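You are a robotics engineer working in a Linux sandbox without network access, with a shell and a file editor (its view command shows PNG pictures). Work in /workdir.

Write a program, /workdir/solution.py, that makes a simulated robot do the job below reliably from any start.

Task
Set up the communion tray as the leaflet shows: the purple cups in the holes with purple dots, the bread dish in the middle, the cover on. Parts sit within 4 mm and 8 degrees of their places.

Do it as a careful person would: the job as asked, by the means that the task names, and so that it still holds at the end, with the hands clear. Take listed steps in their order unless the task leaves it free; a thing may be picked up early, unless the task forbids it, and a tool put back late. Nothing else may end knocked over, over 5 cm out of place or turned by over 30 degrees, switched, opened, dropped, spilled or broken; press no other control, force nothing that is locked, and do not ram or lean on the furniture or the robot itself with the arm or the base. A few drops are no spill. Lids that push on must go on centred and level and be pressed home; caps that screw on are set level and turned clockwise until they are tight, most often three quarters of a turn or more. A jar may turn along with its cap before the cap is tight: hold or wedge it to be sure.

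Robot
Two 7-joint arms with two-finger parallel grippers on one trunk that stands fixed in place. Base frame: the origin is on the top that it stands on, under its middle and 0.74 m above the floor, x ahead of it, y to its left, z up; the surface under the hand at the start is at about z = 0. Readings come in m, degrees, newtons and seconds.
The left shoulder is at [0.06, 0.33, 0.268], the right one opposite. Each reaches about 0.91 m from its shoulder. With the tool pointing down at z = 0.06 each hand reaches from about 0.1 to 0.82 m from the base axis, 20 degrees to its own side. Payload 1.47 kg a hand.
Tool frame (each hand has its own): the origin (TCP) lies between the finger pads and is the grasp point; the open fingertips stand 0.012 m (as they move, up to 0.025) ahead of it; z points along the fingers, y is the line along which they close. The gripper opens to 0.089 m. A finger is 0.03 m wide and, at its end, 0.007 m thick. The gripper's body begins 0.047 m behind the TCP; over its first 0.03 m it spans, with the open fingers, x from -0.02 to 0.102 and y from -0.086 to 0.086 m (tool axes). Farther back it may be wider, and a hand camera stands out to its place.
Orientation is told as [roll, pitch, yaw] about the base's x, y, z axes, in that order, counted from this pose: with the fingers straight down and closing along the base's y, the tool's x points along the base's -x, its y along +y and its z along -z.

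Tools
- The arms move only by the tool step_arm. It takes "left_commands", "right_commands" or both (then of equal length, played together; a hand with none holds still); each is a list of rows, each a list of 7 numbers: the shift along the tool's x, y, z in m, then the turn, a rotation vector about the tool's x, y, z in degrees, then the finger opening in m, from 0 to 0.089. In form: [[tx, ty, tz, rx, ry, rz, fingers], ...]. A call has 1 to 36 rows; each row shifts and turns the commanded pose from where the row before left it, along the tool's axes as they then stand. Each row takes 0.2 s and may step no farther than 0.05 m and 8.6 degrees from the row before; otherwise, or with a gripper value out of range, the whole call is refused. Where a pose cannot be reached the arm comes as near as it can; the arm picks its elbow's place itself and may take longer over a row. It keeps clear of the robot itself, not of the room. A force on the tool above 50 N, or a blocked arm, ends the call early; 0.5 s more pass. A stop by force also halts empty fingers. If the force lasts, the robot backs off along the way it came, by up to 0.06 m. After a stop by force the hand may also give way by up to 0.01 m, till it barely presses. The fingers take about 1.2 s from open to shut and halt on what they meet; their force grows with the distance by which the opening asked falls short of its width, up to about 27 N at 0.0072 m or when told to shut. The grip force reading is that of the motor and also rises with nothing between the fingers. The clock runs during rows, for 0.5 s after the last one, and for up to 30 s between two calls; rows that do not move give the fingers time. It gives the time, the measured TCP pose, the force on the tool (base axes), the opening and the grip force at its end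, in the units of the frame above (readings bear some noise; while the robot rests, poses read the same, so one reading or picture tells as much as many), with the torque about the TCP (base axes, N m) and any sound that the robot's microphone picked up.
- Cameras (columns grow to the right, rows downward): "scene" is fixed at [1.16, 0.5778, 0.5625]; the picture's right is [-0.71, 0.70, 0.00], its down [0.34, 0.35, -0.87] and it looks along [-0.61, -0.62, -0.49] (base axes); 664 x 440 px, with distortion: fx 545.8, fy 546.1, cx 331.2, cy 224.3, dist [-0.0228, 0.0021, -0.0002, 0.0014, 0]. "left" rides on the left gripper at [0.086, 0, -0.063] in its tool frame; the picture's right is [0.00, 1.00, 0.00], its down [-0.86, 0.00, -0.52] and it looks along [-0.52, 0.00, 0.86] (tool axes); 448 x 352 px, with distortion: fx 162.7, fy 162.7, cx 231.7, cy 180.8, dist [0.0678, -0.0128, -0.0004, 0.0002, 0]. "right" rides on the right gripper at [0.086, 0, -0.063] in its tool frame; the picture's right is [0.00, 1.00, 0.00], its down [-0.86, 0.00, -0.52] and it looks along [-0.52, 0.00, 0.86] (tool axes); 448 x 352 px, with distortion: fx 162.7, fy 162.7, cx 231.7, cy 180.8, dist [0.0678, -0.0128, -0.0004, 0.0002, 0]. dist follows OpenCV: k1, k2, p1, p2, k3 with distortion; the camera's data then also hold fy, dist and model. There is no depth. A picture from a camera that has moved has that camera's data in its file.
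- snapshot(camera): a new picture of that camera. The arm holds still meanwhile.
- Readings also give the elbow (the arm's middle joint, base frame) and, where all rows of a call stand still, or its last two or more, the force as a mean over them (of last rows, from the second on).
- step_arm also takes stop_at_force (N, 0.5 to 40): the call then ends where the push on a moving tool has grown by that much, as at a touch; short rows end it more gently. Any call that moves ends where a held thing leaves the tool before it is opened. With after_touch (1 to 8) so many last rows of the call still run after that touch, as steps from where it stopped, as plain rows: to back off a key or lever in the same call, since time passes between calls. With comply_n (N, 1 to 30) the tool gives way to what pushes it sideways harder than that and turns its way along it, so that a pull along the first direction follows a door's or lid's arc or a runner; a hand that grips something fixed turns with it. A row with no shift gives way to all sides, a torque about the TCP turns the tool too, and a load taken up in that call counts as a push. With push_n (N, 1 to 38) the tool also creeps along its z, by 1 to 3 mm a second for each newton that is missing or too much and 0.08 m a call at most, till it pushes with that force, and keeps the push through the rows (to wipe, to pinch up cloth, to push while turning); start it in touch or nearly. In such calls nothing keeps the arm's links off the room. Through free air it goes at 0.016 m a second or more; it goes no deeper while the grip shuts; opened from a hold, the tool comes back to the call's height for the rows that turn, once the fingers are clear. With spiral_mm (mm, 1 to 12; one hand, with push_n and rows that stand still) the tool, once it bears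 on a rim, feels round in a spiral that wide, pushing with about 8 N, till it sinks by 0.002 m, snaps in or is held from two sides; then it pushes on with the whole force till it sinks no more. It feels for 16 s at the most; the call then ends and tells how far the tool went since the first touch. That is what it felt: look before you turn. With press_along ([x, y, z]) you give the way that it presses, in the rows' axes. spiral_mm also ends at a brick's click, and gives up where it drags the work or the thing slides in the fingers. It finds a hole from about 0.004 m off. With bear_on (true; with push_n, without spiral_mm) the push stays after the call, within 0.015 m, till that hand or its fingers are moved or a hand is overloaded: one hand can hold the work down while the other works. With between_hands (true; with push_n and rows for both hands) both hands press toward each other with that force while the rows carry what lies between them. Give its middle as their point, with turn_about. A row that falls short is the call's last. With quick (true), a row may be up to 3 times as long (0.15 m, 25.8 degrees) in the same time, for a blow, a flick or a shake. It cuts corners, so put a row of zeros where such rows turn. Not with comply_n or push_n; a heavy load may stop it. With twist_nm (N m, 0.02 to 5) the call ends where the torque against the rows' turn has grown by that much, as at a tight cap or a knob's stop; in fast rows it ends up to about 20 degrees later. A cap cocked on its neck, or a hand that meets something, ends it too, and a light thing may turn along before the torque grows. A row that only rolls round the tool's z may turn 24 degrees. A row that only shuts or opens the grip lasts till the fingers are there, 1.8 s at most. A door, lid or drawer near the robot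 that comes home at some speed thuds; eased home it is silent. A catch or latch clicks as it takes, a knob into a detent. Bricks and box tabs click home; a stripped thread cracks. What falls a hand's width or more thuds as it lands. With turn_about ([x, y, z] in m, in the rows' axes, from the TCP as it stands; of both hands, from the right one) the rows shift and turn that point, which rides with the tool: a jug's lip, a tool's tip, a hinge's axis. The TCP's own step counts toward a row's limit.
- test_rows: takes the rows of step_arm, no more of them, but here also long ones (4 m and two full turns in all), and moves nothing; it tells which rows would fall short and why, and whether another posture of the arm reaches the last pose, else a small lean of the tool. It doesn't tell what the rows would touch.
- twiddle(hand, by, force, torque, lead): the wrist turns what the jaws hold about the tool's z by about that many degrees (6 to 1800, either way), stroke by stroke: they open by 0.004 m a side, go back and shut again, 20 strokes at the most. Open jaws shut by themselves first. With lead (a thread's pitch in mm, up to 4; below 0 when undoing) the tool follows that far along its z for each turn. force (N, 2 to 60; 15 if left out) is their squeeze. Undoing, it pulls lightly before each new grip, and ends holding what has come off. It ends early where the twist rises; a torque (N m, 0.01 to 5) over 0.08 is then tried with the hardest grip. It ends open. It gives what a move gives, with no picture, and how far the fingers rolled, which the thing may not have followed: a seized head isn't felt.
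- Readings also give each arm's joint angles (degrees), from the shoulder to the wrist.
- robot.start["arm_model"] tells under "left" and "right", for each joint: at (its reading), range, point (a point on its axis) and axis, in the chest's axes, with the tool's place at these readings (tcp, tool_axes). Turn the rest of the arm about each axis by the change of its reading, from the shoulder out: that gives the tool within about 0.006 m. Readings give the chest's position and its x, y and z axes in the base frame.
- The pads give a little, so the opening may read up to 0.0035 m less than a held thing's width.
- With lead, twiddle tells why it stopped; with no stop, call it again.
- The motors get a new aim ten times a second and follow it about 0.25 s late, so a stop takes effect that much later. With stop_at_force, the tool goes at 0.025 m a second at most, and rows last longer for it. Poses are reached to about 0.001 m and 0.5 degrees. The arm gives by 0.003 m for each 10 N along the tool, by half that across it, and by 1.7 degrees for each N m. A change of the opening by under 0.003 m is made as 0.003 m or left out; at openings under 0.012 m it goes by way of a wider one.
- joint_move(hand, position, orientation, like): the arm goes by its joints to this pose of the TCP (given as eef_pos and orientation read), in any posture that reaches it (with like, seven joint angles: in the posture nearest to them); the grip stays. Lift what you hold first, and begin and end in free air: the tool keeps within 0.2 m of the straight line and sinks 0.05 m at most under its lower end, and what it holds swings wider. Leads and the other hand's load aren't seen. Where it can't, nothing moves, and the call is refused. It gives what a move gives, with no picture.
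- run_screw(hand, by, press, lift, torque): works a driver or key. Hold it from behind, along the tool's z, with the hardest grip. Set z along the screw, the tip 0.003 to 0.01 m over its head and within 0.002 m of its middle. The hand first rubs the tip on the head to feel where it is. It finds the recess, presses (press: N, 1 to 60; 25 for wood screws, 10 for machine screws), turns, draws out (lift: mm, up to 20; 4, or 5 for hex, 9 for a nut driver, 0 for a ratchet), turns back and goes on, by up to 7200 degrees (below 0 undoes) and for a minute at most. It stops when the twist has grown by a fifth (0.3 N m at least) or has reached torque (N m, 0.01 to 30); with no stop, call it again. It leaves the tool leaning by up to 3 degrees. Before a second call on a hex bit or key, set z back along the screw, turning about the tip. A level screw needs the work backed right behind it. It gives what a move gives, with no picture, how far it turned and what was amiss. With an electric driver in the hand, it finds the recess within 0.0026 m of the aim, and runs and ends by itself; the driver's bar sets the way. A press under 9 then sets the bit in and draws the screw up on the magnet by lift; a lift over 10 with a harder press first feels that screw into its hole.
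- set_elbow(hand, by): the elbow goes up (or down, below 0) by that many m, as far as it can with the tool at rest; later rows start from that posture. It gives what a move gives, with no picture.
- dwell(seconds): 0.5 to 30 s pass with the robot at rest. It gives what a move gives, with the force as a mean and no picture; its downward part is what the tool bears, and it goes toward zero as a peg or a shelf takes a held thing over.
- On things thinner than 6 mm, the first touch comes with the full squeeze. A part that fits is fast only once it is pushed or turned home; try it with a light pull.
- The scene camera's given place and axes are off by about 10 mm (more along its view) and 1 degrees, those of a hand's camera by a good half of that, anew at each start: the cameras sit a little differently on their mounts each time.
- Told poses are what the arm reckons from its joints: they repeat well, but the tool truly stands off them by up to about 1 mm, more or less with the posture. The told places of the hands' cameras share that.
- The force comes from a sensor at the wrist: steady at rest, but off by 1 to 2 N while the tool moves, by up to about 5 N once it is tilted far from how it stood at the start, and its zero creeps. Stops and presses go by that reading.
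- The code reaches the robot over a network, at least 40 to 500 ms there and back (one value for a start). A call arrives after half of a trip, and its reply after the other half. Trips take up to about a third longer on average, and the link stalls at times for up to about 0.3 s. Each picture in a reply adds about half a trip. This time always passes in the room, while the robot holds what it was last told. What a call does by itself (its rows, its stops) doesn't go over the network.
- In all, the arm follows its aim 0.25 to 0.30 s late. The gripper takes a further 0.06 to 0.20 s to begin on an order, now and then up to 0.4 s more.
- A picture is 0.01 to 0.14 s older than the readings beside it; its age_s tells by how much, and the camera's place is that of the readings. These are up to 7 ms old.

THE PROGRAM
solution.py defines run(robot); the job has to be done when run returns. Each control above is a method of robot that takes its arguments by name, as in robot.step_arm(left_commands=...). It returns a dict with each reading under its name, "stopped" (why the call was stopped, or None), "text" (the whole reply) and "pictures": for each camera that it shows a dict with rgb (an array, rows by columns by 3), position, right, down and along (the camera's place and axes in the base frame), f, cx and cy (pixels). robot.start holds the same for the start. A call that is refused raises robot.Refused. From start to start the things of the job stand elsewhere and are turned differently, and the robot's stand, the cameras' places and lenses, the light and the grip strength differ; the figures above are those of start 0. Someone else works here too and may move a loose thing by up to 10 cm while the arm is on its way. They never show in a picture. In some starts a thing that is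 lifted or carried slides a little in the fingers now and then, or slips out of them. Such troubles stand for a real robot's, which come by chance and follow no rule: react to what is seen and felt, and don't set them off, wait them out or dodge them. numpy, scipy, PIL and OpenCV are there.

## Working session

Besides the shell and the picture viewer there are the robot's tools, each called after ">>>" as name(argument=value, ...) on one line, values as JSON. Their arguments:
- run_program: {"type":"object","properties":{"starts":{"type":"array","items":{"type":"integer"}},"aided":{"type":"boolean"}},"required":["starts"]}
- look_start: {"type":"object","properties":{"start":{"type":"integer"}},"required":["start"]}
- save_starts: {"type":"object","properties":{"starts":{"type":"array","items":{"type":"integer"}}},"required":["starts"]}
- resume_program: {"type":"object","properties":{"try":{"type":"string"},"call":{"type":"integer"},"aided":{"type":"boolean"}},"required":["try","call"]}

Start 0 reads:
clock: 0.0
left_eef_pos: [0.366, 0.142, 0.3432]
left_orientation: [0.0, -0.1, 0.1]
left_ft_force: [0.0, 0.0, 0.0]
left_torque: [0.0, 0.0, 0.0]
left_finger_gap: 0.0888
left_finger_force: 0.0
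left_joint angles: [61.3, -25.7, -23.1, 120.4, -9.9, 83.4, -138.5]
left_elbow: [0.0379, 0.4131, 0.5531]
right_eef_pos: [0.4434, -0.1333, 0.2616]
right_orientation: [0.0, 0.0, 0.0]
right_ft_force: [0.0, 0.0, 0.0]
right_torque: [0.0, 0.0, 0.0]
right_finger_gap: 0.0888
right_finger_force: 0.1
right_joint angles: [53.1, -9.4, -24.3, 120.6, -4.1, 68.0, -149.4]
right_elbow: [0.077, -0.3441, 0.565]
chest position: [0.0001, 0.0, 0.2681]
chest axes: [[1.0, 0.0, 0.0], [0.0, 1.0, 0.0], [0.0, 0.0, 1.0]]
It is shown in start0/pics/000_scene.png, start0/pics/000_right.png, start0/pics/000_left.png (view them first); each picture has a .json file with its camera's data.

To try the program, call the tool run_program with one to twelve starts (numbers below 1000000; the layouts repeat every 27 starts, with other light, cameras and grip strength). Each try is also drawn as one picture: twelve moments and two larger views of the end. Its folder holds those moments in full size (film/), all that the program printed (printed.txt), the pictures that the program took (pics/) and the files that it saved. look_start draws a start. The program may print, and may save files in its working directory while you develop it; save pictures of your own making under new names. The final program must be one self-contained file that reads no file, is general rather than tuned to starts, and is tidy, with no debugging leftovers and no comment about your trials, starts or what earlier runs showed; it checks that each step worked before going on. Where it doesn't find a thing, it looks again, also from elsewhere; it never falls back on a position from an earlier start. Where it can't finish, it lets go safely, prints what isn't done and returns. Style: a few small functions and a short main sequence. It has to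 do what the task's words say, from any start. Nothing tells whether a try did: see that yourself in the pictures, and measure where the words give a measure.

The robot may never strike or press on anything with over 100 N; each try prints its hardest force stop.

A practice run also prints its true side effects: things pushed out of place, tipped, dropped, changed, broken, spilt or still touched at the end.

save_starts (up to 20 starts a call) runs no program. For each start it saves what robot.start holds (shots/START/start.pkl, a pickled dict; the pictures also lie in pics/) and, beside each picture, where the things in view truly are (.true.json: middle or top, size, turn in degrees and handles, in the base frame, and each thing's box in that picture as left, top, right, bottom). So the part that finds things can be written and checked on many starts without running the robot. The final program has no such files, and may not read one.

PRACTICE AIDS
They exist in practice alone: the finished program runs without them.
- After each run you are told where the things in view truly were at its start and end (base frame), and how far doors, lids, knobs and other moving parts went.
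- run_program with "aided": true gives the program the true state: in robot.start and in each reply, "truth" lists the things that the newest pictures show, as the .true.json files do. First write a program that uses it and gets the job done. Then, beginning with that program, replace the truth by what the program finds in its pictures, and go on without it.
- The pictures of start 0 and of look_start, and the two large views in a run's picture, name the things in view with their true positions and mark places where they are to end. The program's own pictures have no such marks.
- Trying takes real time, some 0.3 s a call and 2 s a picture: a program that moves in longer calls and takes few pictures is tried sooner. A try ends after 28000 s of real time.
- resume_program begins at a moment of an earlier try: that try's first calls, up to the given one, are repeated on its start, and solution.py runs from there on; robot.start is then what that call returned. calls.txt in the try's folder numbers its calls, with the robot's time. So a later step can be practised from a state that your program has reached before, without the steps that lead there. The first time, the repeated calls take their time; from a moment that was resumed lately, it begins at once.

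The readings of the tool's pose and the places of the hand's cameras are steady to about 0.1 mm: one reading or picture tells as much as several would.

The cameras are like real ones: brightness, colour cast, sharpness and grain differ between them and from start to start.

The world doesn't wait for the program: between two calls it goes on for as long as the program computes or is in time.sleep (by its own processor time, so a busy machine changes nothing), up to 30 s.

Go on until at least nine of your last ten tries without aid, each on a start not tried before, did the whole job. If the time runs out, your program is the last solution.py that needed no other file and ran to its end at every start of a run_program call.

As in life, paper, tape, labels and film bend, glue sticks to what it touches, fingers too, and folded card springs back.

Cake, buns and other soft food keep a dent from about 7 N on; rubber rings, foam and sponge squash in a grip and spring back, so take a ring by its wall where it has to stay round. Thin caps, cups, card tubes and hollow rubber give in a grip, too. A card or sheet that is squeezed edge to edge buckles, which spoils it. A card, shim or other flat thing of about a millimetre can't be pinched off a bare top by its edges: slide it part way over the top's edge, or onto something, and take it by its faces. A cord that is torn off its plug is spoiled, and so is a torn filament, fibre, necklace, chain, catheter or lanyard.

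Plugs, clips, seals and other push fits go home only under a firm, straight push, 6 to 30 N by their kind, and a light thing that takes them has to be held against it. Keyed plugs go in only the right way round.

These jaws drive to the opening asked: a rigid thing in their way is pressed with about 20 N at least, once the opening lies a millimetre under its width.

```bash
cd /workdir; ls -laR . | head -50; cat start0/pics/*.json; nproc; free -g; python3 -c "import cv2, scipy, numpy; print(cv2.__version__, scipy.__version__, numpy.__version__)"; python3 --version
```

```text
.:
total 16
drwxr-xr-x  4 agent agent 4096 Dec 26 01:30 .
drwxr-xr-x 22 root  root  4096 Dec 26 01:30 ..
drwxr-xr-x  2 agent agent 4096 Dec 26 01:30 pics
drwxr-xr-x  3 agent agent 4096 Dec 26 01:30 start0

./pics:
total 8
drwxr-xr-x 2 agent agent 4096 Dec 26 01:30 .
drwxr-xr-x 4 agent agent 4096 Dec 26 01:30 ..

./start0:
total 12
drwxr-xr-x 3 agent agent 4096 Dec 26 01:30 .
drwxr-xr-x 4 agent agent 4096 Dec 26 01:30 ..
drwxr-xr-x 2 agent agent 4096 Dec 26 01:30 pics

./start0/pics:
total 956
drwxr-xr-x 2 agent agent   4096 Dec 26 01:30 .
drwxr-xr-x 3 agent agent   4096 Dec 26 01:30 ..
-rw-r--r-- 1 agent agent    276 Jan  1  1970 000_left.json
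-rw-r--r-- 1 agent agent 260836 Jan  1  1970 000_left.png
-rw-r--r-- 1 agent agent    277 Jan  1  1970 000_right.json
-rw-r--r-- 1 agent agent 217082 Jan  1  1970 000_right.png
-rw-r--r-- 1 agent agent    273 Jan  1  1970 000_scene.json
-rw-r--r-- 1 agent agent 477008 Jan  1  1970 000_scene.png
{"position": [0.2799, 0.1419, 0.4067], "right": [-0.0018, 1.0, -0.0019], "down": [0.8555, 0.0025, 0.5178], "along": [0.5178, -0.0007, -0.8555], "f": 162.7, "cx": 231.7, "cy": 180.8, "fy": 162.7, "dist": [0.0678, -0.0128, -0.0004, 0.0002, 0], "model": "radial", "age_s": 0.035}{"position": [0.3569, -0.1336, 0.3245], "right": [0.0009, 1.0, -0.0009], "down": [0.8565, -0.0003, 0.5161], "along": [0.5161, -0.0013, -0.8565], "f": 162.7, "cx": 231.7, "cy": 180.8, "fy": 162.7, "dist": [0.0678, -0.0128, -0.0004, 0.0002, 0], "model": "radial", "age_s": 0.033}{"position": [1.16, 0.5778, 0.5625], "right": [-0.712, 0.7021, 0.0], "down": [0.3449, 0.3498, -0.871], "along": [-0.6116, -0.6202, -0.4913], "f": 545.8, "cx": 331.2, "cy": 224.3, "fy": 546.1, "dist": [-0.0228, 0.0021, -0.0002, 0.0014, 0], "model": "radial", "age_s": 0.027}2
               total        used        free      shared  buff/cache   available
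Mem:               3           0           3           0           0           3
Swap:              0           0           0
4.12.0 1.16.1 2.3.5
Python 3.13.15
```

View /workdir/start0/pics/000_scene.png

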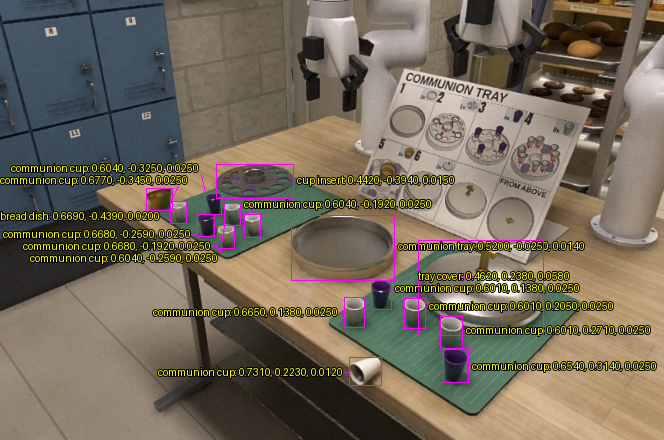

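View /workdir/start0/pics/000_right.png

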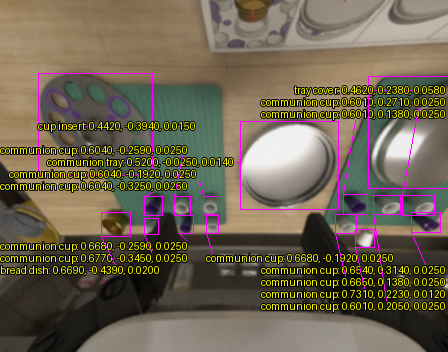

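View /workdir/start0/pics/000_left.png

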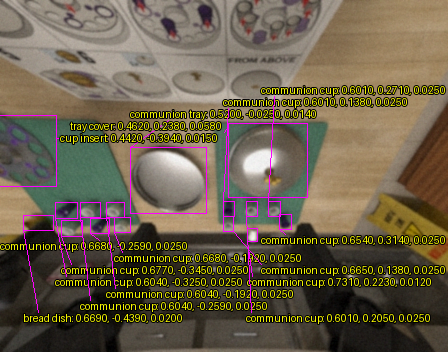

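>>> save_starts(starts=[0,1,2,3,4,5,6,7,8,9,10,11,12,13])

```text
shots/0: start.pkl, pics/000_scene.true.json, pics/000_right.true.json, pics/000_left.true.json
shots/1: start.pkl, pics/000_scene.true.json, pics/000_right.true.json, pics/000_left.true.json
shots/2: start.pkl, pics/000_scene.true.json, pics/000_right.true.json, pics/000_left.true.json
shots/3: start.pkl, pics/000_scene.true.json, pics/000_right.true.json, pics/000_left.true.json
shots/4: start.pkl, pics/000_scene.true.json, pics/000_right.true.json, pics/000_left.true.json
shots/5: start.pkl, pics/000_scene.true.json, pics/000_right.true.json, pics/000_left.true.json
shots/6: start.pkl, pics/000_scene.true.json, pics/000_right.true.json, pics/000_left.true.json
shots/7: start.pkl, pics/000_scene.true.json, pics/000_right.true.json, pics/000_left.true.json
shots/8: start.pkl, pics/000_scene.true.json, pics/000_right.true.json, pics/000_left.true.json
shots/9: start.pkl, pics/000_scene.true.json, pics/000_right.true.json, pics/000_left.true.json
shots/10: start.pkl, pics/000_scene.true.json, pics/000_right.true.json, pics/000_left.true.json
shots/11: start.pkl, pics/000_scene.true.json, pics/000_right.true.json, pics/000_left.true.json
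shots/12: start.pkl, pics/000_scene.true.json, pics/000_right.true.json, pics/000_left.true.json
shots/13: start.pkl, pics/000_scene.true.json, pics/000_right.true.json, pics/000_left.true.json
```

```bash
cd /workdir; ls -la shots/0 shots/0/pics; python3 -c "
import json,pickle
print(json.dumps(json.load(open('shots/0/pics/000_scene.true.json')),indent=None))
s=pickle.load(open('shots/0/start.pkl','rb'))
for k,v in s.items():
    if k=='pictures':
        for c,p in v.items():
            print(c,{a:(b if a!='rgb' else b.shape) for a,b in p.items()})
    else: print(k,':',v)
"
```

```text
shots/0:
total 1800
drwxr-xr-x  3 agent agent    4096 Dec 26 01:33 .
drwxr-xr-x 16 agent agent    4096 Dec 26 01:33 ..
drwxr-xr-x  2 agent agent    4096 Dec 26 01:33 pics
-rw-r--r--  1 agent agent 1827614 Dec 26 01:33 start.pkl

shots/0/pics:
total 932
drwxr-xr-x 2 agent agent   4096 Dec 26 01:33 .
drwxr-xr-x 3 agent agent   4096 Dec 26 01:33 ..
-rw-r--r-- 1 agent agent    276 Jan  1  1970 000_left.json
-rw-r--r-- 1 agent agent 253344 Jan  1  1970 000_left.png
-rw-r--r-- 1 agent agent   2804 Jan  1  1970 000_left.true.json
-rw-r--r-- 1 agent agent    277 Jan  1  1970 000_right.json
-rw-r--r-- 1 agent agent 197949 Jan  1  1970 000_right.png
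-rw-r--r-- 1 agent agent   2811 Jan  1  1970 000_right.true.json
-rw-r--r-- 1 agent agent    273 Jan  1  1970 000_scene.json
-rw-r--r-- 1 agent agent 465399 Jan  1  1970 000_scene.png
-rw-r--r-- 1 agent agent   2814 Jan  1  1970 000_scene.true.json
{"time_s": 0.0, "things": [{"name": "communion tray", "centre": [0.52, -0.025, 0.014], "size": [0.195, 0.195, 0.028], "yaw": 172.0, "tilt": 0, "foot_top_z": [0.0, 0.028], "box": [291, 215, 394, 280]}, {"name": "cup insert", "centre": [0.442, -0.394, 0.015], "size": [0.186, 0.186, 0.019], "yaw": -49.0, "tilt": 0, "foot_top_z": [0.006, 0.025], "box": [216, 164, 293, 198]}, {"name": "communion cup", "centre": [0.668, -0.259, 0.025], "size": [0.032, 0.032, 0.038], "yaw": 90.0, "tilt": 0, "foot_top_z": [0.006, 0.044], "box": [197, 214, 214, 236]}, {"name": "communion cup", "centre": [0.668, -0.192, 0.025], "size": [0.032, 0.032, 0.038], "yaw": 90.0, "tilt": 0, "foot_top_z": [0.006, 0.044], "box": [217, 225, 234, 248]}, {"name": "communion cup", "centre": [0.677, -0.345, 0.025], "size": [0.032, 0.032, 0.038], "yaw": 89.0, "tilt": 0, "foot_top_z": [0.006, 0.044], "box": [170, 201, 186, 223]}, {"name": "communion cup", "centre": [0.604, -0.325, 0.025], "size": [0.032, 0.032, 0.038], "yaw": 90.0, "tilt": 0, "foot_top_z": [0.006, 0.044], "box": [205, 193, 221, 214]}, {"name": "communion cup", "centre": [0.604, -0.192, 0.025], "size": [0.032, 0.032, 0.038], "yaw": 90.0, "tilt": 0, "foot_top_z": [0.006, 0.044], "box": [244, 214, 260, 237]}, {"name": "communion cup", "centre": [0.604, -0.259, 0.025], "size": [0.032, 0.032, 0.038], "yaw": 90.0, "tilt": 0, "foot_top_z": [0.006, 0.044], "box": [224, 203, 240, 225]}, {"name": "communion cup", "centre": [0.654, 0.314, 0.025], "size": [0.032, 0.032, 0.038], "yaw": -92.0, "tilt": 0, "foot_top_z":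 [0.006, 0.044], "box": [443, 348, 468, 382]}, {"name": "communion cup", "centre": [0.665, 0.138, 0.025], "size": [0.032, 0.032, 0.038], "yaw": 90.0, "tilt": 0, "foot_top_z": [0.006, 0.044], "box": [344, 297, 364, 327]}, {"name": "communion cup", "centre": [0.731, 0.223, 0.012], "size": [0.032, 0.032, 0.038], "yaw": 84.0, "tilt": 85, "foot_top_z": [-0.01, 0.035], "box": [349, 357, 381, 385]}, {"name": "communion cup", "centre": [0.601, 0.138, 0.025], "size": [0.032, 0.032, 0.038], "yaw": 90.0, "tilt": 0, "foot_top_z": [0.006, 0.044], "box": [371, 280, 391, 309]}, {"name": "communion cup", "centre": [0.601, 0.205, 0.025], "size": [0.032, 0.032, 0.038], "yaw": 90.0, "tilt": 0, "foot_top_z": [0.006, 0.044], "box": [404, 298, 425, 328]}, {"name": "communion cup", "centre": [0.601, 0.271, 0.025], "size": [0.032, 0.032, 0.038], "yaw": 90.0, "tilt": 0, "foot_top_z": [0.006, 0.044], "box": [440, 316, 462, 349]}, {"name": "bread dish", "centre": [0.669, -0.439, 0.02], "size": [0.056, 0.056, 0.032], "yaw": -75.0, "tilt": 12, "foot_top_z": [-0.003, 0.042], "box": [146, 188, 172, 210]}, {"name": "tray cover", "centre": [0.462, 0.238, 0.058], "size": [0.205, 0.205, 0.104], "yaw": 90.0, "tilt": 0, "foot_top_z": [0.006, 0.11], "box": [418, 240, 543, 335]}]}
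stopped : None
text : clock: 0.0
left_eef_pos: [0.366, 0.142, 0.3432]
left_orientation: [0.0, -0.1, 0.1]
left_ft_force: [0.0, 0.0, 0.0]
left_torque: [0.0, 0.0, 0.0]
left_finger_gap: 0.0888
left_finger_force: 0.0
left_joint angles: [61.3, -25.7, -23.1, 120.4, -9.9, 83.4, -138.5]
left_elbow: [0.0379, 0.4131, 0.5531]
right_eef_pos: [0.4434, -0.1333, 0.2616]
right_orientation: [0.0, 0.0, 0.0]
right_ft_force: [0.0, 0.0, 0.0]
right_torque: [0.0, 0.0, 0.0]
right_finger_gap: 0.0888
right_finger_force: 0.1
right_joint angles: [53.1, -9.4, -24.3, 120.6, -4.1, 68.0, -149.4]
right_elbow: [0.077, -0.3441, 0.565]
chest position: [0.0001, 0.0, 0.2681]
chest axes: [[1.0, 0.0, 0.0], [0.0, 1.0, 0.0], [0.0, 0.0, 1.0]]
clock : 0.0
left_eef_pos : [0.366, 0.142, 0.3432]
left_orientation : [0.0, -0.1, 0.1]
left_ft_force : [0.0, 0.0, 0.0]
left_torque : [0.0, 0.0, 0.0]
left_finger_gap : 0.0888
left_finger_force : 0.0
left_joint angles : [61.3, -25.7, -23.1, 120.4, -9.9, 83.4, -138.5]
left_elbow : [0.0379, 0.4131, 0.5531]
right_eef_pos : [0.4434, -0.1333, 0.2616]
right_orientation : [0.0, 0.0, 0.0]
right_ft_force : [0.0, 0.0, 0.0]
right_torque : [0.0, 0.0, 0.0]
right_finger_gap : 0.0888
right_finger_force : 0.1
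right_joint angles : [53.1, -9.4, -24.3, 120.6, -4.1, 68.0, -149.4]
right_elbow : [0.077, -0.3441, 0.565]
chest position : [0.0001, 0.0, 0.2681]
chest axes : [[1.0, 0.0, 0.0], [0.0, 1.0, 0.0], [0.0, 0.0, 1.0]]
scene {'position': array([1.16  , 0.5778, 0.5625]), 'right': array([-0.712 ,  0.7021,  0.    ]), 'down': array([ 0.3449,  0.3498, -0.871 ]), 'along': array([-0.6116, -0.6202, -0.4913]), 'f': 545.8, 'cx': 331.2, 'cy': 224.3, 'fy': 546.1, 'dist': array([-0.0228,  0.0021, -0.0002,  0.0014,  0.    ]), 'model': 'radial', 'age_s': 0.027, 'rgb': (440, 664, 3)}
right {'position': array([ 0.3569, -0.1336,  0.3245]), 'right': array([ 9.e-04,  1.e+00, -9.e-04]), 'down': array([ 8.565e-01, -3.000e-04,  5.161e-01]), 'along': array([ 0.5161, -0.0013, -0.8565]), 'f': 162.7, 'cx': 231.7, 'cy': 180.8, 'fy': 162.7, 'dist': array([ 0.0678, -0.0128, -0.0004,  0.0002,  0.    ]), 'model': 'radial', 'age_s': 0.033, 'rgb': (352, 448, 3)}
left {'position': array([0.2799, 0.1419, 0.4067]), 'right': array([-0.0018,  1.    , -0.0019]), 'down': array([0.8555, 0.0025, 0.5178]), 'along': array([ 5.178e-01, -7.000e-04, -8.555e-01]), 'f': 162.7, 'cx': 231.7, 'cy': 180.8, 'fy': 162.7, 'dist': array([ 0.0678, -0.0128, -0.0004,  0.0002,  0.    ]), 'model': 'radial', 'age_s': 0.035, 'rgb': (352, 448, 3)}
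arm_model : {'left': {'at': [61.29, -25.68, -23.1, 120.45, -9.91, 83.43, -138.5], 'range': [[-175.0, 175.0], [-116.0, 118.0], [-175.0, 175.0], [-3.0, 181.0], [-175.0, 175.0], [-95.0, 178.0], [-175.0, 175.0]], 'point': [[0.06, 0.33, 0.0], [0.06, 0.33, 0.0], [-0.001, 0.4413, 0.2641], [0.038, 0.4131, 0.285], [0.3086, 0.1923, 0.3222], [0.3086, 0.1923, 0.3222], [0.3657, 0.142, 0.2253]], 'axis': [[0.0, 0.0, -1.0], [0.8771, 0.4803, 0.0], [0.2081, -0.38, -0.9013], [0.6369, 0.752, -0.17], [-0.7454, 0.6569, 0.1131], [0.6612, 0.7502, 0.001], [-0.0016, 0.0002, 1.0]], 'slides': [False, False, False, False, False, False, False], 'tcp': [0.366, 0.142, 0.0755], 'tool_axes': [[-1.0, -0.0019, -0.0016], [-0.0019, 1.0, -0.0002], [0.0016, -0.0002, -1.0]]}, 'right': {'at': [53.06, -9.42, -24.32, 120.62, -4.13, 68.02, -149.37], 'range': [[-175.0, 175.0], [-116.0, 118.0], [-175.0, 175.0], [-3.0, 181.0], [-175.0, 175.0], [-95.0, 178.0], [-175.0, 175.0]], 'point': [[0.06, -0.33, 0.0], [0.06, -0.33, 0.0], [0.0312, -0.3683, 0.2891], [0.0768, -0.3436, 0.2969], [0.378, -0.1721, 0.2405], [0.378, -0.1721, 0.2405], [0.4434, -0.1333, 0.1435]], 'axis': [[0.0, 0.0, 1.0], [-0.7993, 0.601, 0.0], [-0.0983, -0.1308, 0.9865], [-0.4842, 0.8724, 0.0674], [0.7983, 0.472, -0.3741], [-0.5087, 0.8609, 0.0007], [-0.0002, 0.0007, -1.0]], 'slides': [False, False, False, False, False, False, False], 'tcp': [0.4434, -0.1332, -0.0063], 'tool_axes': [[-1.0, 0.0009, 0.0002], [0.0009, 1.0, 0.0007], [-0.0002, 0.0007, -1.0]]}}
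```

>>> save_starts(starts=[14,15,16,17,18,19])

```text
shots/14: start.pkl, pics/000_scene.true.json, pics/000_right.true.json, pics/000_left.true.json
shots/15: start.pkl, pics/000_scene.true.json, pics/000_right.true.json, pics/000_left.true.json
shots/16: start.pkl, pics/000_scene.true.json, pics/000_right.true.json, pics/000_left.true.json
shots/17: start.pkl, pics/000_scene.true.json, pics/000_right.true.json, pics/000_left.true.json
shots/18: start.pkl, pics/000_scene.true.json, pics/000_right.true.json, pics/000_left.true.json
shots/19: start.pkl, pics/000_scene.true.json, pics/000_right.true.json, pics/000_left.true.json
```

```bash
cd /workdir; mkdir -p v; python3 -c "
import cv2
im=cv2.imread('shots/0/pics/000_scene.png')
cv2.imwrite('v/a.png',cv2.resize(im,None,fx=2.4,fy=2.4,interpolation=cv2.INTER_CUBIC))
cv2.imwrite('v/b.png',cv2.resize(im[50:280,350:600],None,fx=5,fy=5,interpolation=cv2.INTER_CUBIC))
"
```

```text
(no output)
```

View /workdir/v/a.png

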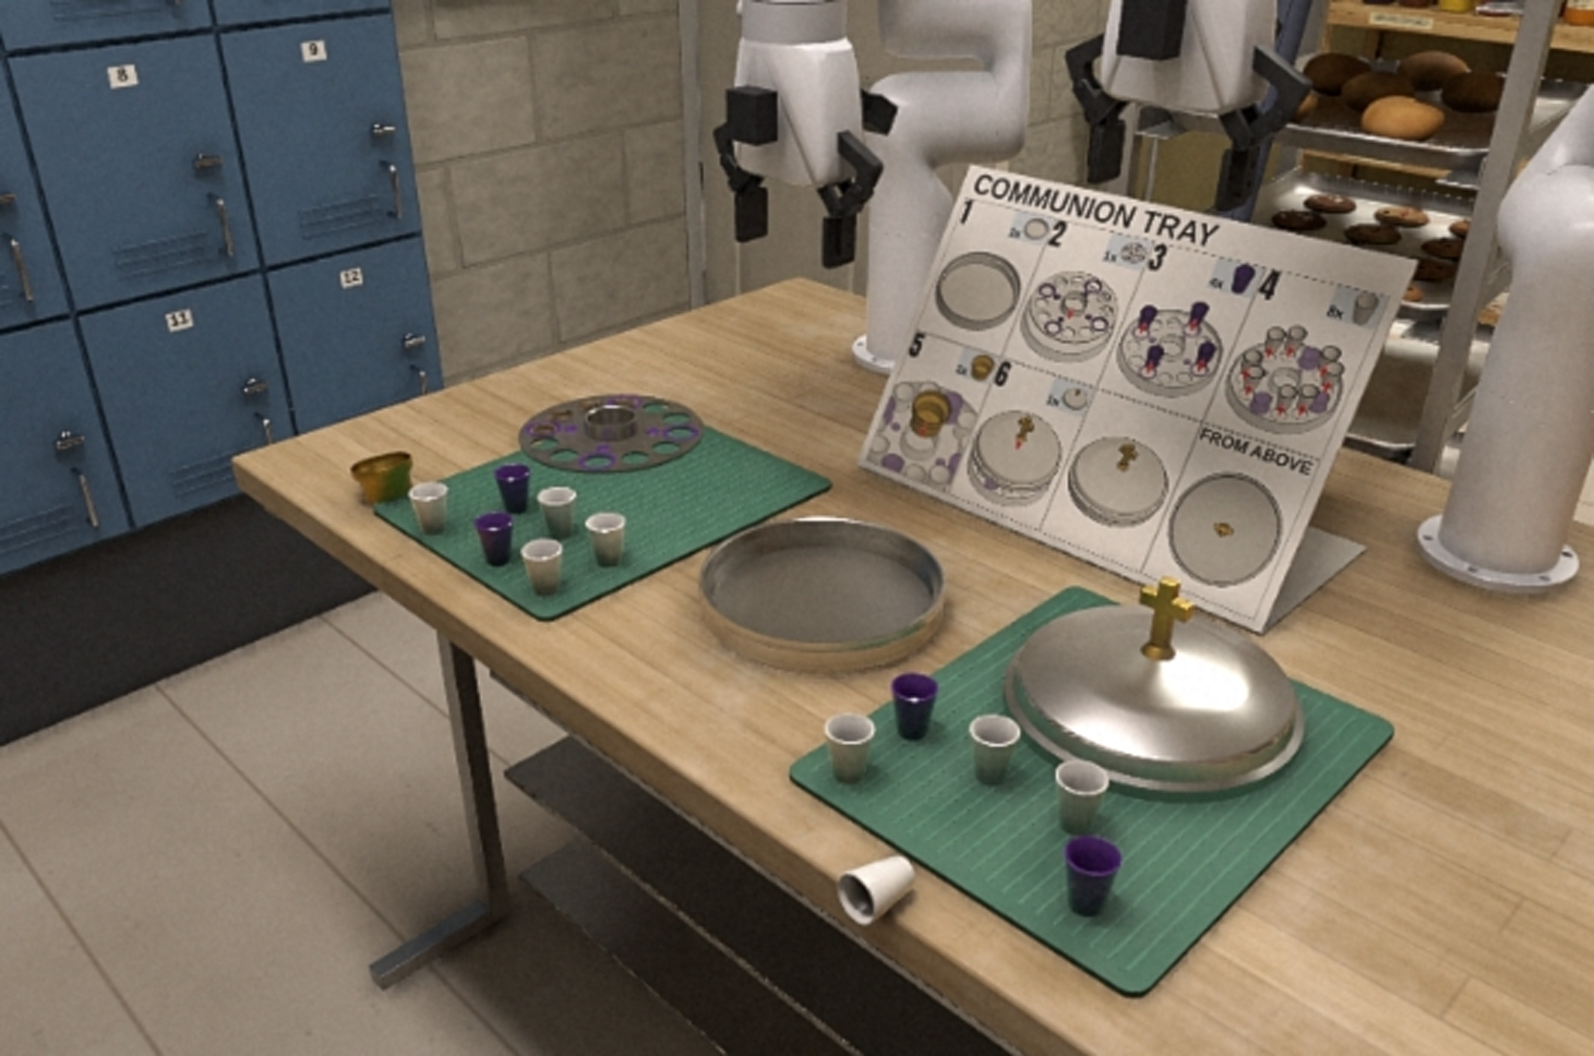

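View /workdir/v/b.png

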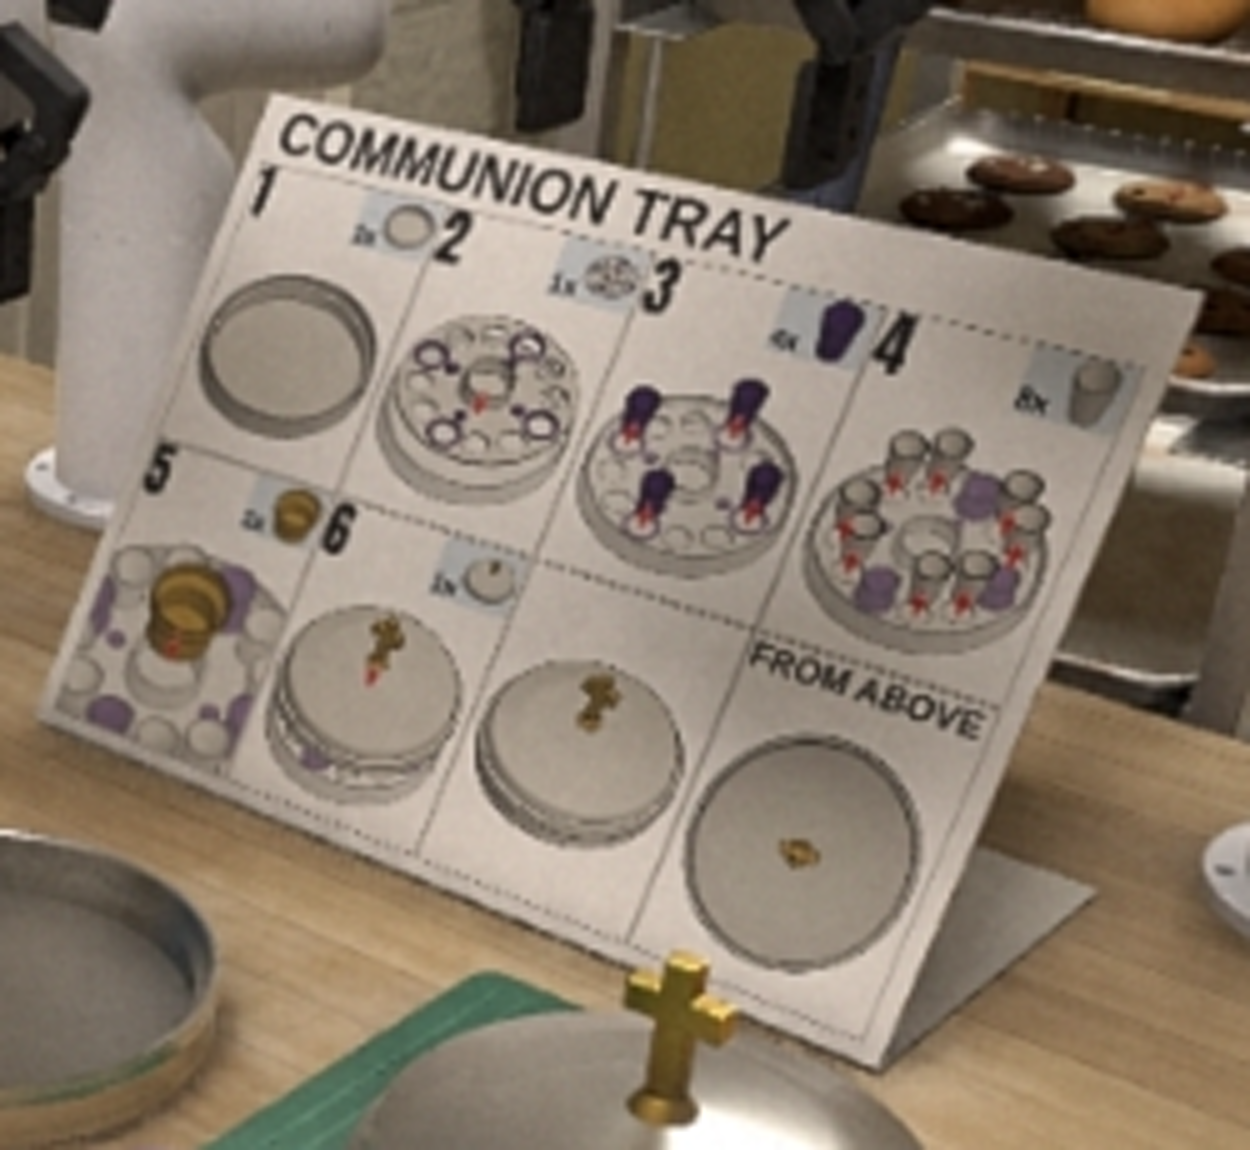

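```bash
cd /workdir; python3 -c "
import cv2,numpy as np
for g in range(5):
    ims=[cv2.imread(f'shots/{i}/pics/000_scene.png') for i in range(g*4,g*4+4)]
    ims=[cv2.resize(im,(930,616),interpolation=cv2.INTER_CUBIC) for im in ims]
    cv2.imwrite(f'v/m{g}.png',np.vstack([np.hstack(ims[:2]),np.hstack(ims[2:])]))
import json,pickle
for i in range(20):
    t=json.load(open(f'shots/{i}/pics/000_scene.true.json'))['things']
    s=pickle.load(open(f'shots/{i}/start.pkl','rb'))
    print(i,'cam',s['pictures']['scene']['position'],s['pictures']['scene']['f'],s['pictures']['scene']['rgb'].shape,s['pictures']['left']['f'],s['pictures']['left']['rgb'].shape,len(t))
    for o in t:
        if o['name']!='communion cup' or o['tilt']>0: print('    ',o['name'],o['centre'],o['size'],o['yaw'],o['tilt'],o['foot_top_z'])
"
```

```text
0 cam [1.16   0.5778 0.5625] 545.8 (440, 664, 3) 162.7 (352, 448, 3) 16
     communion tray [0.52, -0.025, 0.014] [0.195, 0.195, 0.028] 172.0 0 [0.0, 0.028]
     cup insert [0.442, -0.394, 0.015] [0.186, 0.186, 0.019] -49.0 0 [0.006, 0.025]
     communion cup [0.731, 0.223, 0.012] [0.032, 0.032, 0.038] 84.0 85 [-0.01, 0.035]
     bread dish [0.669, -0.439, 0.02] [0.056, 0.056, 0.032] -75.0 12 [-0.003, 0.042]
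     tray cover [0.462, 0.238, 0.058] [0.205, 0.205, 0.104] 90.0 0 [0.006, 0.11]
1 cam [ 1.5005 -0.9685  0.583 ] 578.2 (440, 664, 3) 162.7 (352, 448, 3) 16
     communion tray [0.529, -0.011, 0.014] [0.195, 0.195, 0.028] 99.0 0 [0.0, 0.028]
     cup insert [0.463, -0.298, 0.015] [0.186, 0.186, 0.019] 90.0 0 [0.006, 0.025]
     communion cup [0.529, -0.463, 0.013] [0.032, 0.032, 0.038] -9.0 84 [-0.01, 0.036]
     bread dish [0.644, -0.426, 0.022] [0.056, 0.056, 0.032] -61.0 0 [0.006, 0.038]
     tray cover [0.426, 0.34, 0.057] [0.205, 0.205, 0.104] 75.0 3 [-0.002, 0.117]
2 cam [0.9038 1.1021 0.7088] 578.2 (440, 664, 3) 162.7 (352, 448, 3) 16
     communion tray [0.519, -0.028, 0.014] [0.195, 0.195, 0.028] 104.0 0 [0.0, 0.028]
     cup insert [0.452, -0.306, 0.015] [0.186, 0.186, 0.019] 89.0 0 [0.006, 0.025]
     communion cup [0.72, -0.341, 0.013] [0.032, 0.032, 0.038] 106.0 84 [-0.01, 0.035]
     bread dish [0.646, -0.458, 0.02] [0.056, 0.056, 0.032] -144.0 11 [-0.003, 0.043]
     tray cover [0.446, 0.255, 0.058] [0.205, 0.205, 0.104] 87.0 0 [0.006, 0.11]
3 cam [1.1663 0.5785 0.5419] 505.5 (440, 664, 3) 162.7 (352, 448, 3) 16
     communion tray [0.457, -0.077, 0.014] [0.195, 0.195, 0.028] 166.0 0 [0.0, 0.028]
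     cup insert [0.463, -0.348, 0.015] [0.186, 0.186, 0.019] 90.0 0 [0.006, 0.025]
     communion cup [0.717, 0.122, 0.013] [0.032, 0.032, 0.038] 88.0 84 [-0.01, 0.036]
     bread dish [0.575, -0.514, 0.016] [0.056, 0.056, 0.032] 24.0 0 [0.0, 0.032]
     tray cover [0.447, 0.198, 0.058] [0.205, 0.205, 0.104] 93.0 0 [0.006, 0.11]
4 cam [ 1.1812 -0.7339  0.5381] 574.7 (440, 664, 3) 162.7 (352, 448, 3) 16
     communion tray [0.513, -0.028, 0.014] [0.195, 0.195, 0.028] 81.0 0 [0.0, 0.028]
     cup insert [0.425, -0.294, 0.015] [0.186, 0.186, 0.019] -5.0 0 [0.006, 0.025]
     bread dish [0.597, -0.445, 0.02] [0.056, 0.056, 0.032] 110.0 12 [-0.003, 0.043]
     tray cover [0.46, 0.253, 0.058] [0.205, 0.205, 0.104] 87.0 0 [0.006, 0.11]
5 cam [1.0107 1.029  0.6634] 578.2 (440, 664, 3) 162.7 (352, 448, 3) 16
     communion tray [0.521, -0.054, 0.014] [0.195, 0.195, 0.028] 85.0 0 [0.0, 0.028]
     cup insert [0.463, -0.348, 0.015] [0.186, 0.186, 0.019] 90.0 0 [0.006, 0.025]
     communion cup [0.534, -0.518, 0.013] [0.032, 0.032, 0.038] 20.0 84 [-0.01, 0.036]
     bread dish [0.63, -0.448, 0.022] [0.056, 0.056, 0.032] 90.0 0 [0.006, 0.038]
     tray cover [0.444, 0.18, 0.058] [0.205, 0.205, 0.104] -174.0 0 [0.006, 0.11]
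6 cam [1.2733 0.5442 0.4616] 557.1 (440, 664, 3) 162.7 (352, 448, 3) 16
     communion tray [0.462, -0.041, 0.014] [0.195, 0.195, 0.028] 88.0 0 [0.0, 0.028]
     cup insert [0.439, -0.269, 0.015] [0.186, 0.186, 0.019] -92.0 0 [0.006, 0.025]
     bread dish [0.644, -0.441, 0.02] [0.056, 0.056, 0.032] 12.0 12 [-0.003, 0.043]
     tray cover [0.451, 0.233, 0.058] [0.205, 0.205, 0.104] 93.0 0 [0.006, 0.11]
7 cam [ 1.154  -0.7468  0.5755] 532.6 (440, 664, 3) 162.7 (352, 448, 3) 16
     communion tray [0.539, -0.039, 0.014] [0.195, 0.195, 0.028] 3.0 0 [0.0, 0.028]
     cup insert [0.45, -0.371, 0.015] [0.186, 0.186, 0.019] 160.0 0 [0.006, 0.025]
     bread dish [0.663, -0.397, 0.022] [0.056, 0.056, 0.032] -104.0 0 [0.006, 0.038]
     tray cover [0.446, 0.307, 0.058] [0.205, 0.205, 0.104] 88.0 0 [0.006, 0.11]
8 cam [ 1.0584 -0.906   0.3586] 578.2 (440, 664, 3) 162.7 (352, 448, 3) 16
     communion tray [0.444, -0.017, 0.014] [0.195, 0.195, 0.028] 90.0 0 [0.0, 0.028]
     cup insert [0.463, -0.298, 0.015] [0.186, 0.186, 0.019] 90.0 0 [0.006, 0.025]
     bread dish [0.657, -0.45, 0.019] [0.056, 0.056, 0.032] 35.0 10 [-0.003, 0.042]
     tray cover [0.424, 0.303, 0.058] [0.205, 0.205, 0.104] 178.0 3 [-0.002, 0.118]
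9 cam [1.2651 0.504  0.4283] 536.1 (440, 664, 3) 162.7 (352, 448, 3) 16
     communion tray [0.449, -0.077, 0.014] [0.195, 0.195, 0.028] 84.0 0 [0.0, 0.028]
     cup insert [0.443, -0.35, 0.015] [0.186, 0.186, 0.019] -178.0 0 [0.006, 0.025]
     bread dish [0.655, -0.448, 0.022] [0.056, 0.056, 0.032] 156.0 0 [0.006, 0.038]
     tray cover [0.462, 0.188, 0.058] [0.205, 0.205, 0.104] 90.0 0 [0.006, 0.11]
10 cam [0.8851 0.802  0.3986] 520.7 (440, 664, 3) 162.7 (352, 448, 3) 16
     communion tray [0.539, -0.023, 0.014] [0.195, 0.195, 0.028] 84.0 0 [0.0, 0.028]
     cup insert [0.451, -0.301, 0.015] [0.186, 0.186, 0.019] 85.0 0 [0.006, 0.025]
     communion cup [0.725, 0.344, 0.013] [0.032, 0.032, 0.038] -67.0 84 [-0.01, 0.035]
     communion cup [0.725, 0.134, 0.013] [0.032, 0.032, 0.038] 83.0 84 [-0.01, 0.035]
     bread dish [0.638, -0.425, 0.022] [0.056, 0.056, 0.032] -71.0 0 [0.006, 0.038]
     tray cover [0.462, 0.238, 0.058] [0.205, 0.205, 0.104] 90.0 0 [0.006, 0.11]
11 cam [1.0874 1.1369 0.3755] 578.2 (440, 664, 3) 162.7 (352, 448, 3) 16
     communion tray [0.457, -0.04, 0.014] [0.195, 0.195, 0.028] 85.0 0 [0.0, 0.028]
     cup insert [0.441, -0.26, 0.015] [0.186, 0.186, 0.019] 87.0 0 [0.006, 0.025]
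     bread dish [0.676, -0.462, 0.022] [0.056, 0.056, 0.032] -53.0 0 [0.006, 0.038]
     tray cover [0.46, 0.253, 0.058] [0.205, 0.205, 0.104] 87.0 0 [0.006, 0.11]
12 cam [0.7689 0.8685 0.5252] 567.6 (440, 664, 3) 162.7 (352, 448, 3) 16
     communion tray [0.463, -0.05, 0.014] [0.195, 0.195, 0.028] 81.0 0 [0.0, 0.028]
     cup insert [0.424, -0.282, 0.015] [0.186, 0.186, 0.019] -2.0 0 [0.006, 0.025]
     bread dish [0.636, -0.455, 0.022] [0.056, 0.056, 0.032] -158.0 0 [0.006, 0.038]
     tray cover [0.468, 0.333, 0.058] [0.205, 0.205, 0.104] -180.0 0 [0.006, 0.11]
13 cam [ 1.0863 -0.8756  0.4063] 573.5 (440, 664, 3) 162.7 (352, 448, 3) 16
     communion tray [0.467, -0.009, 0.014] [0.195, 0.195, 0.028] 90.0 0 [0.0, 0.028]
     cup insert [0.434, -0.327, 0.015] [0.186, 0.186, 0.019] 80.0 0 [0.006, 0.025]
     communion cup [0.733, -0.217, 0.012] [0.032, 0.032, 0.038] -79.0 85 [-0.01, 0.035]
     communion cup [0.729, -0.402, 0.012] [0.032, 0.032, 0.038] 64.0 85 [-0.01, 0.035]
     communion cup [0.721, 0.328, 0.013] [0.032, 0.032, 0.038] 100.0 84 [-0.01, 0.035]
     bread dish [0.671, -0.463, 0.016] [0.056, 0.056, 0.032] -6.0 0 [0.0, 0.032]
     tray cover [0.441, 0.284, 0.058] [0.205, 0.205, 0.104] 5.0 0 [0.006, 0.11]
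14 cam [ 0.9314 -0.9275  0.3915] 578.2 (440, 664, 3) 162.7 (352, 448, 3) 16
     communion tray [0.511, -0.033, 0.014] [0.195, 0.195, 0.028] 96.0 0 [0.0, 0.028]
     cup insert [0.415, -0.368, 0.015] [0.186, 0.186, 0.019] 107.0 0 [0.006, 0.025]
     communion cup [0.726, -0.376, 0.012] [0.032, 0.032, 0.038] -96.0 84 [-0.01, 0.035]
     communion cup [0.731, 0.325, 0.012] [0.032, 0.032, 0.038] 98.0 85 [-0.01, 0.035]
     bread dish [0.584, -0.446, 0.02] [0.056, 0.056, 0.032] 51.0 11 [-0.004, 0.043]
     tray cover [0.441, 0.323, 0.058] [0.205, 0.205, 0.104] -92.0 0 [0.006, 0.11]
15 cam [ 0.9437 -1.0771  0.4279] 565.7 (440, 664, 3) 162.7 (352, 448, 3) 16
     communion tray [0.535, -0.029, 0.014] [0.195, 0.195, 0.028] 100.0 0 [0.0, 0.028]
     cup insert [0.412, -0.381, 0.015] [0.186, 0.186, 0.019] -65.0 0 [0.006, 0.025]
     communion cup [0.724, -0.438, 0.013] [0.032, 0.032, 0.038] -111.0 84 [-0.01, 0.035]
     bread dish [0.63, -0.398, 0.022] [0.056, 0.056, 0.032] 90.0 0 [0.006, 0.038]
     tray cover [0.452, 0.243, 0.058] [0.205, 0.205, 0.104] 92.0 0 [0.006, 0.11]
16 cam [1.2091 0.5851 0.542 ] 531.1 (440, 664, 3) 162.7 (352, 448, 3) 16
     communion tray [0.544, -0.017, 0.014] [0.195, 0.195, 0.028] 89.0 0 [0.0, 0.028]
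     cup insert [0.455, -0.299, 0.015] [0.186, 0.186, 0.019] 86.0 0 [0.006, 0.025]
     communion cup [0.714, -0.367, 0.013] [0.032, 0.032, 0.038] -107.0 84 [-0.01, 0.036]
     bread dish [0.657, -0.423, 0.022] [0.056, 0.056, 0.032] -71.0 0 [0.006, 0.038]
     tray cover [0.452, 0.25, 0.058] [0.205, 0.205, 0.104] 86.0 0 [0.006, 0.11]
17 cam [ 1.1788 -1.2656  0.4278] 578.2 (440, 664, 3) 162.7 (352, 448, 3) 16
     communion tray [0.456, -0.077, 0.014] [0.195, 0.195, 0.028] 90.0 0 [0.0, 0.028]
     cup insert [0.442, -0.394, 0.015] [0.186, 0.186, 0.019] 72.0 0 [0.006, 0.025]
     bread dish [0.682, -0.49, 0.021] [0.056, 0.056, 0.032] -137.0 14 [-0.004, 0.045]
     tray cover [0.441, 0.268, 0.058] [0.205, 0.205, 0.104] -170.0 0 [0.006, 0.11]
18 cam [0.9191 0.8128 0.507 ] 540.6 (440, 664, 3) 162.7 (352, 448, 3) 16
     communion tray [0.486, -0.019, 0.014] [0.195, 0.195, 0.028] 94.0 0 [0.0, 0.028]
     cup insert [0.479, -0.321, 0.015] [0.186, 0.186, 0.019] -180.0 0 [0.006, 0.025]
     communion cup [0.73, -0.181, 0.012] [0.032, 0.032, 0.038] 91.0 85 [-0.01, 0.035]
     bread dish [0.701, -0.416, 0.02] [0.056, 0.056, 0.032] 44.0 14 [-0.004, 0.045]
     tray cover [0.45, 0.309, 0.058] [0.205, 0.205, 0.104] -89.0 0 [0.006, 0.11]
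19 cam [ 1.0608 -0.8473  0.4104] 578.2 (440, 664, 3) 162.7 (352, 448, 3) 16
     communion tray [0.546, -0.032, 0.014] [0.195, 0.195, 0.028] 79.0 0 [0.0, 0.028]
     cup insert [0.421, -0.387, 0.015] [0.186, 0.186, 0.019] -96.0 0 [0.006, 0.025]
     communion cup [0.599, -0.46, 0.013] [0.032, 0.032, 0.038] 32.0 82 [-0.012, 0.038]
     bread dish [0.636, -0.446, 0.02] [0.056, 0.056, 0.032] -167.0 11 [-0.002, 0.042]
     tray cover [0.44, 0.233, 0.058] [0.205, 0.205, 0.104] -175.0 0 [0.006, 0.11]
```

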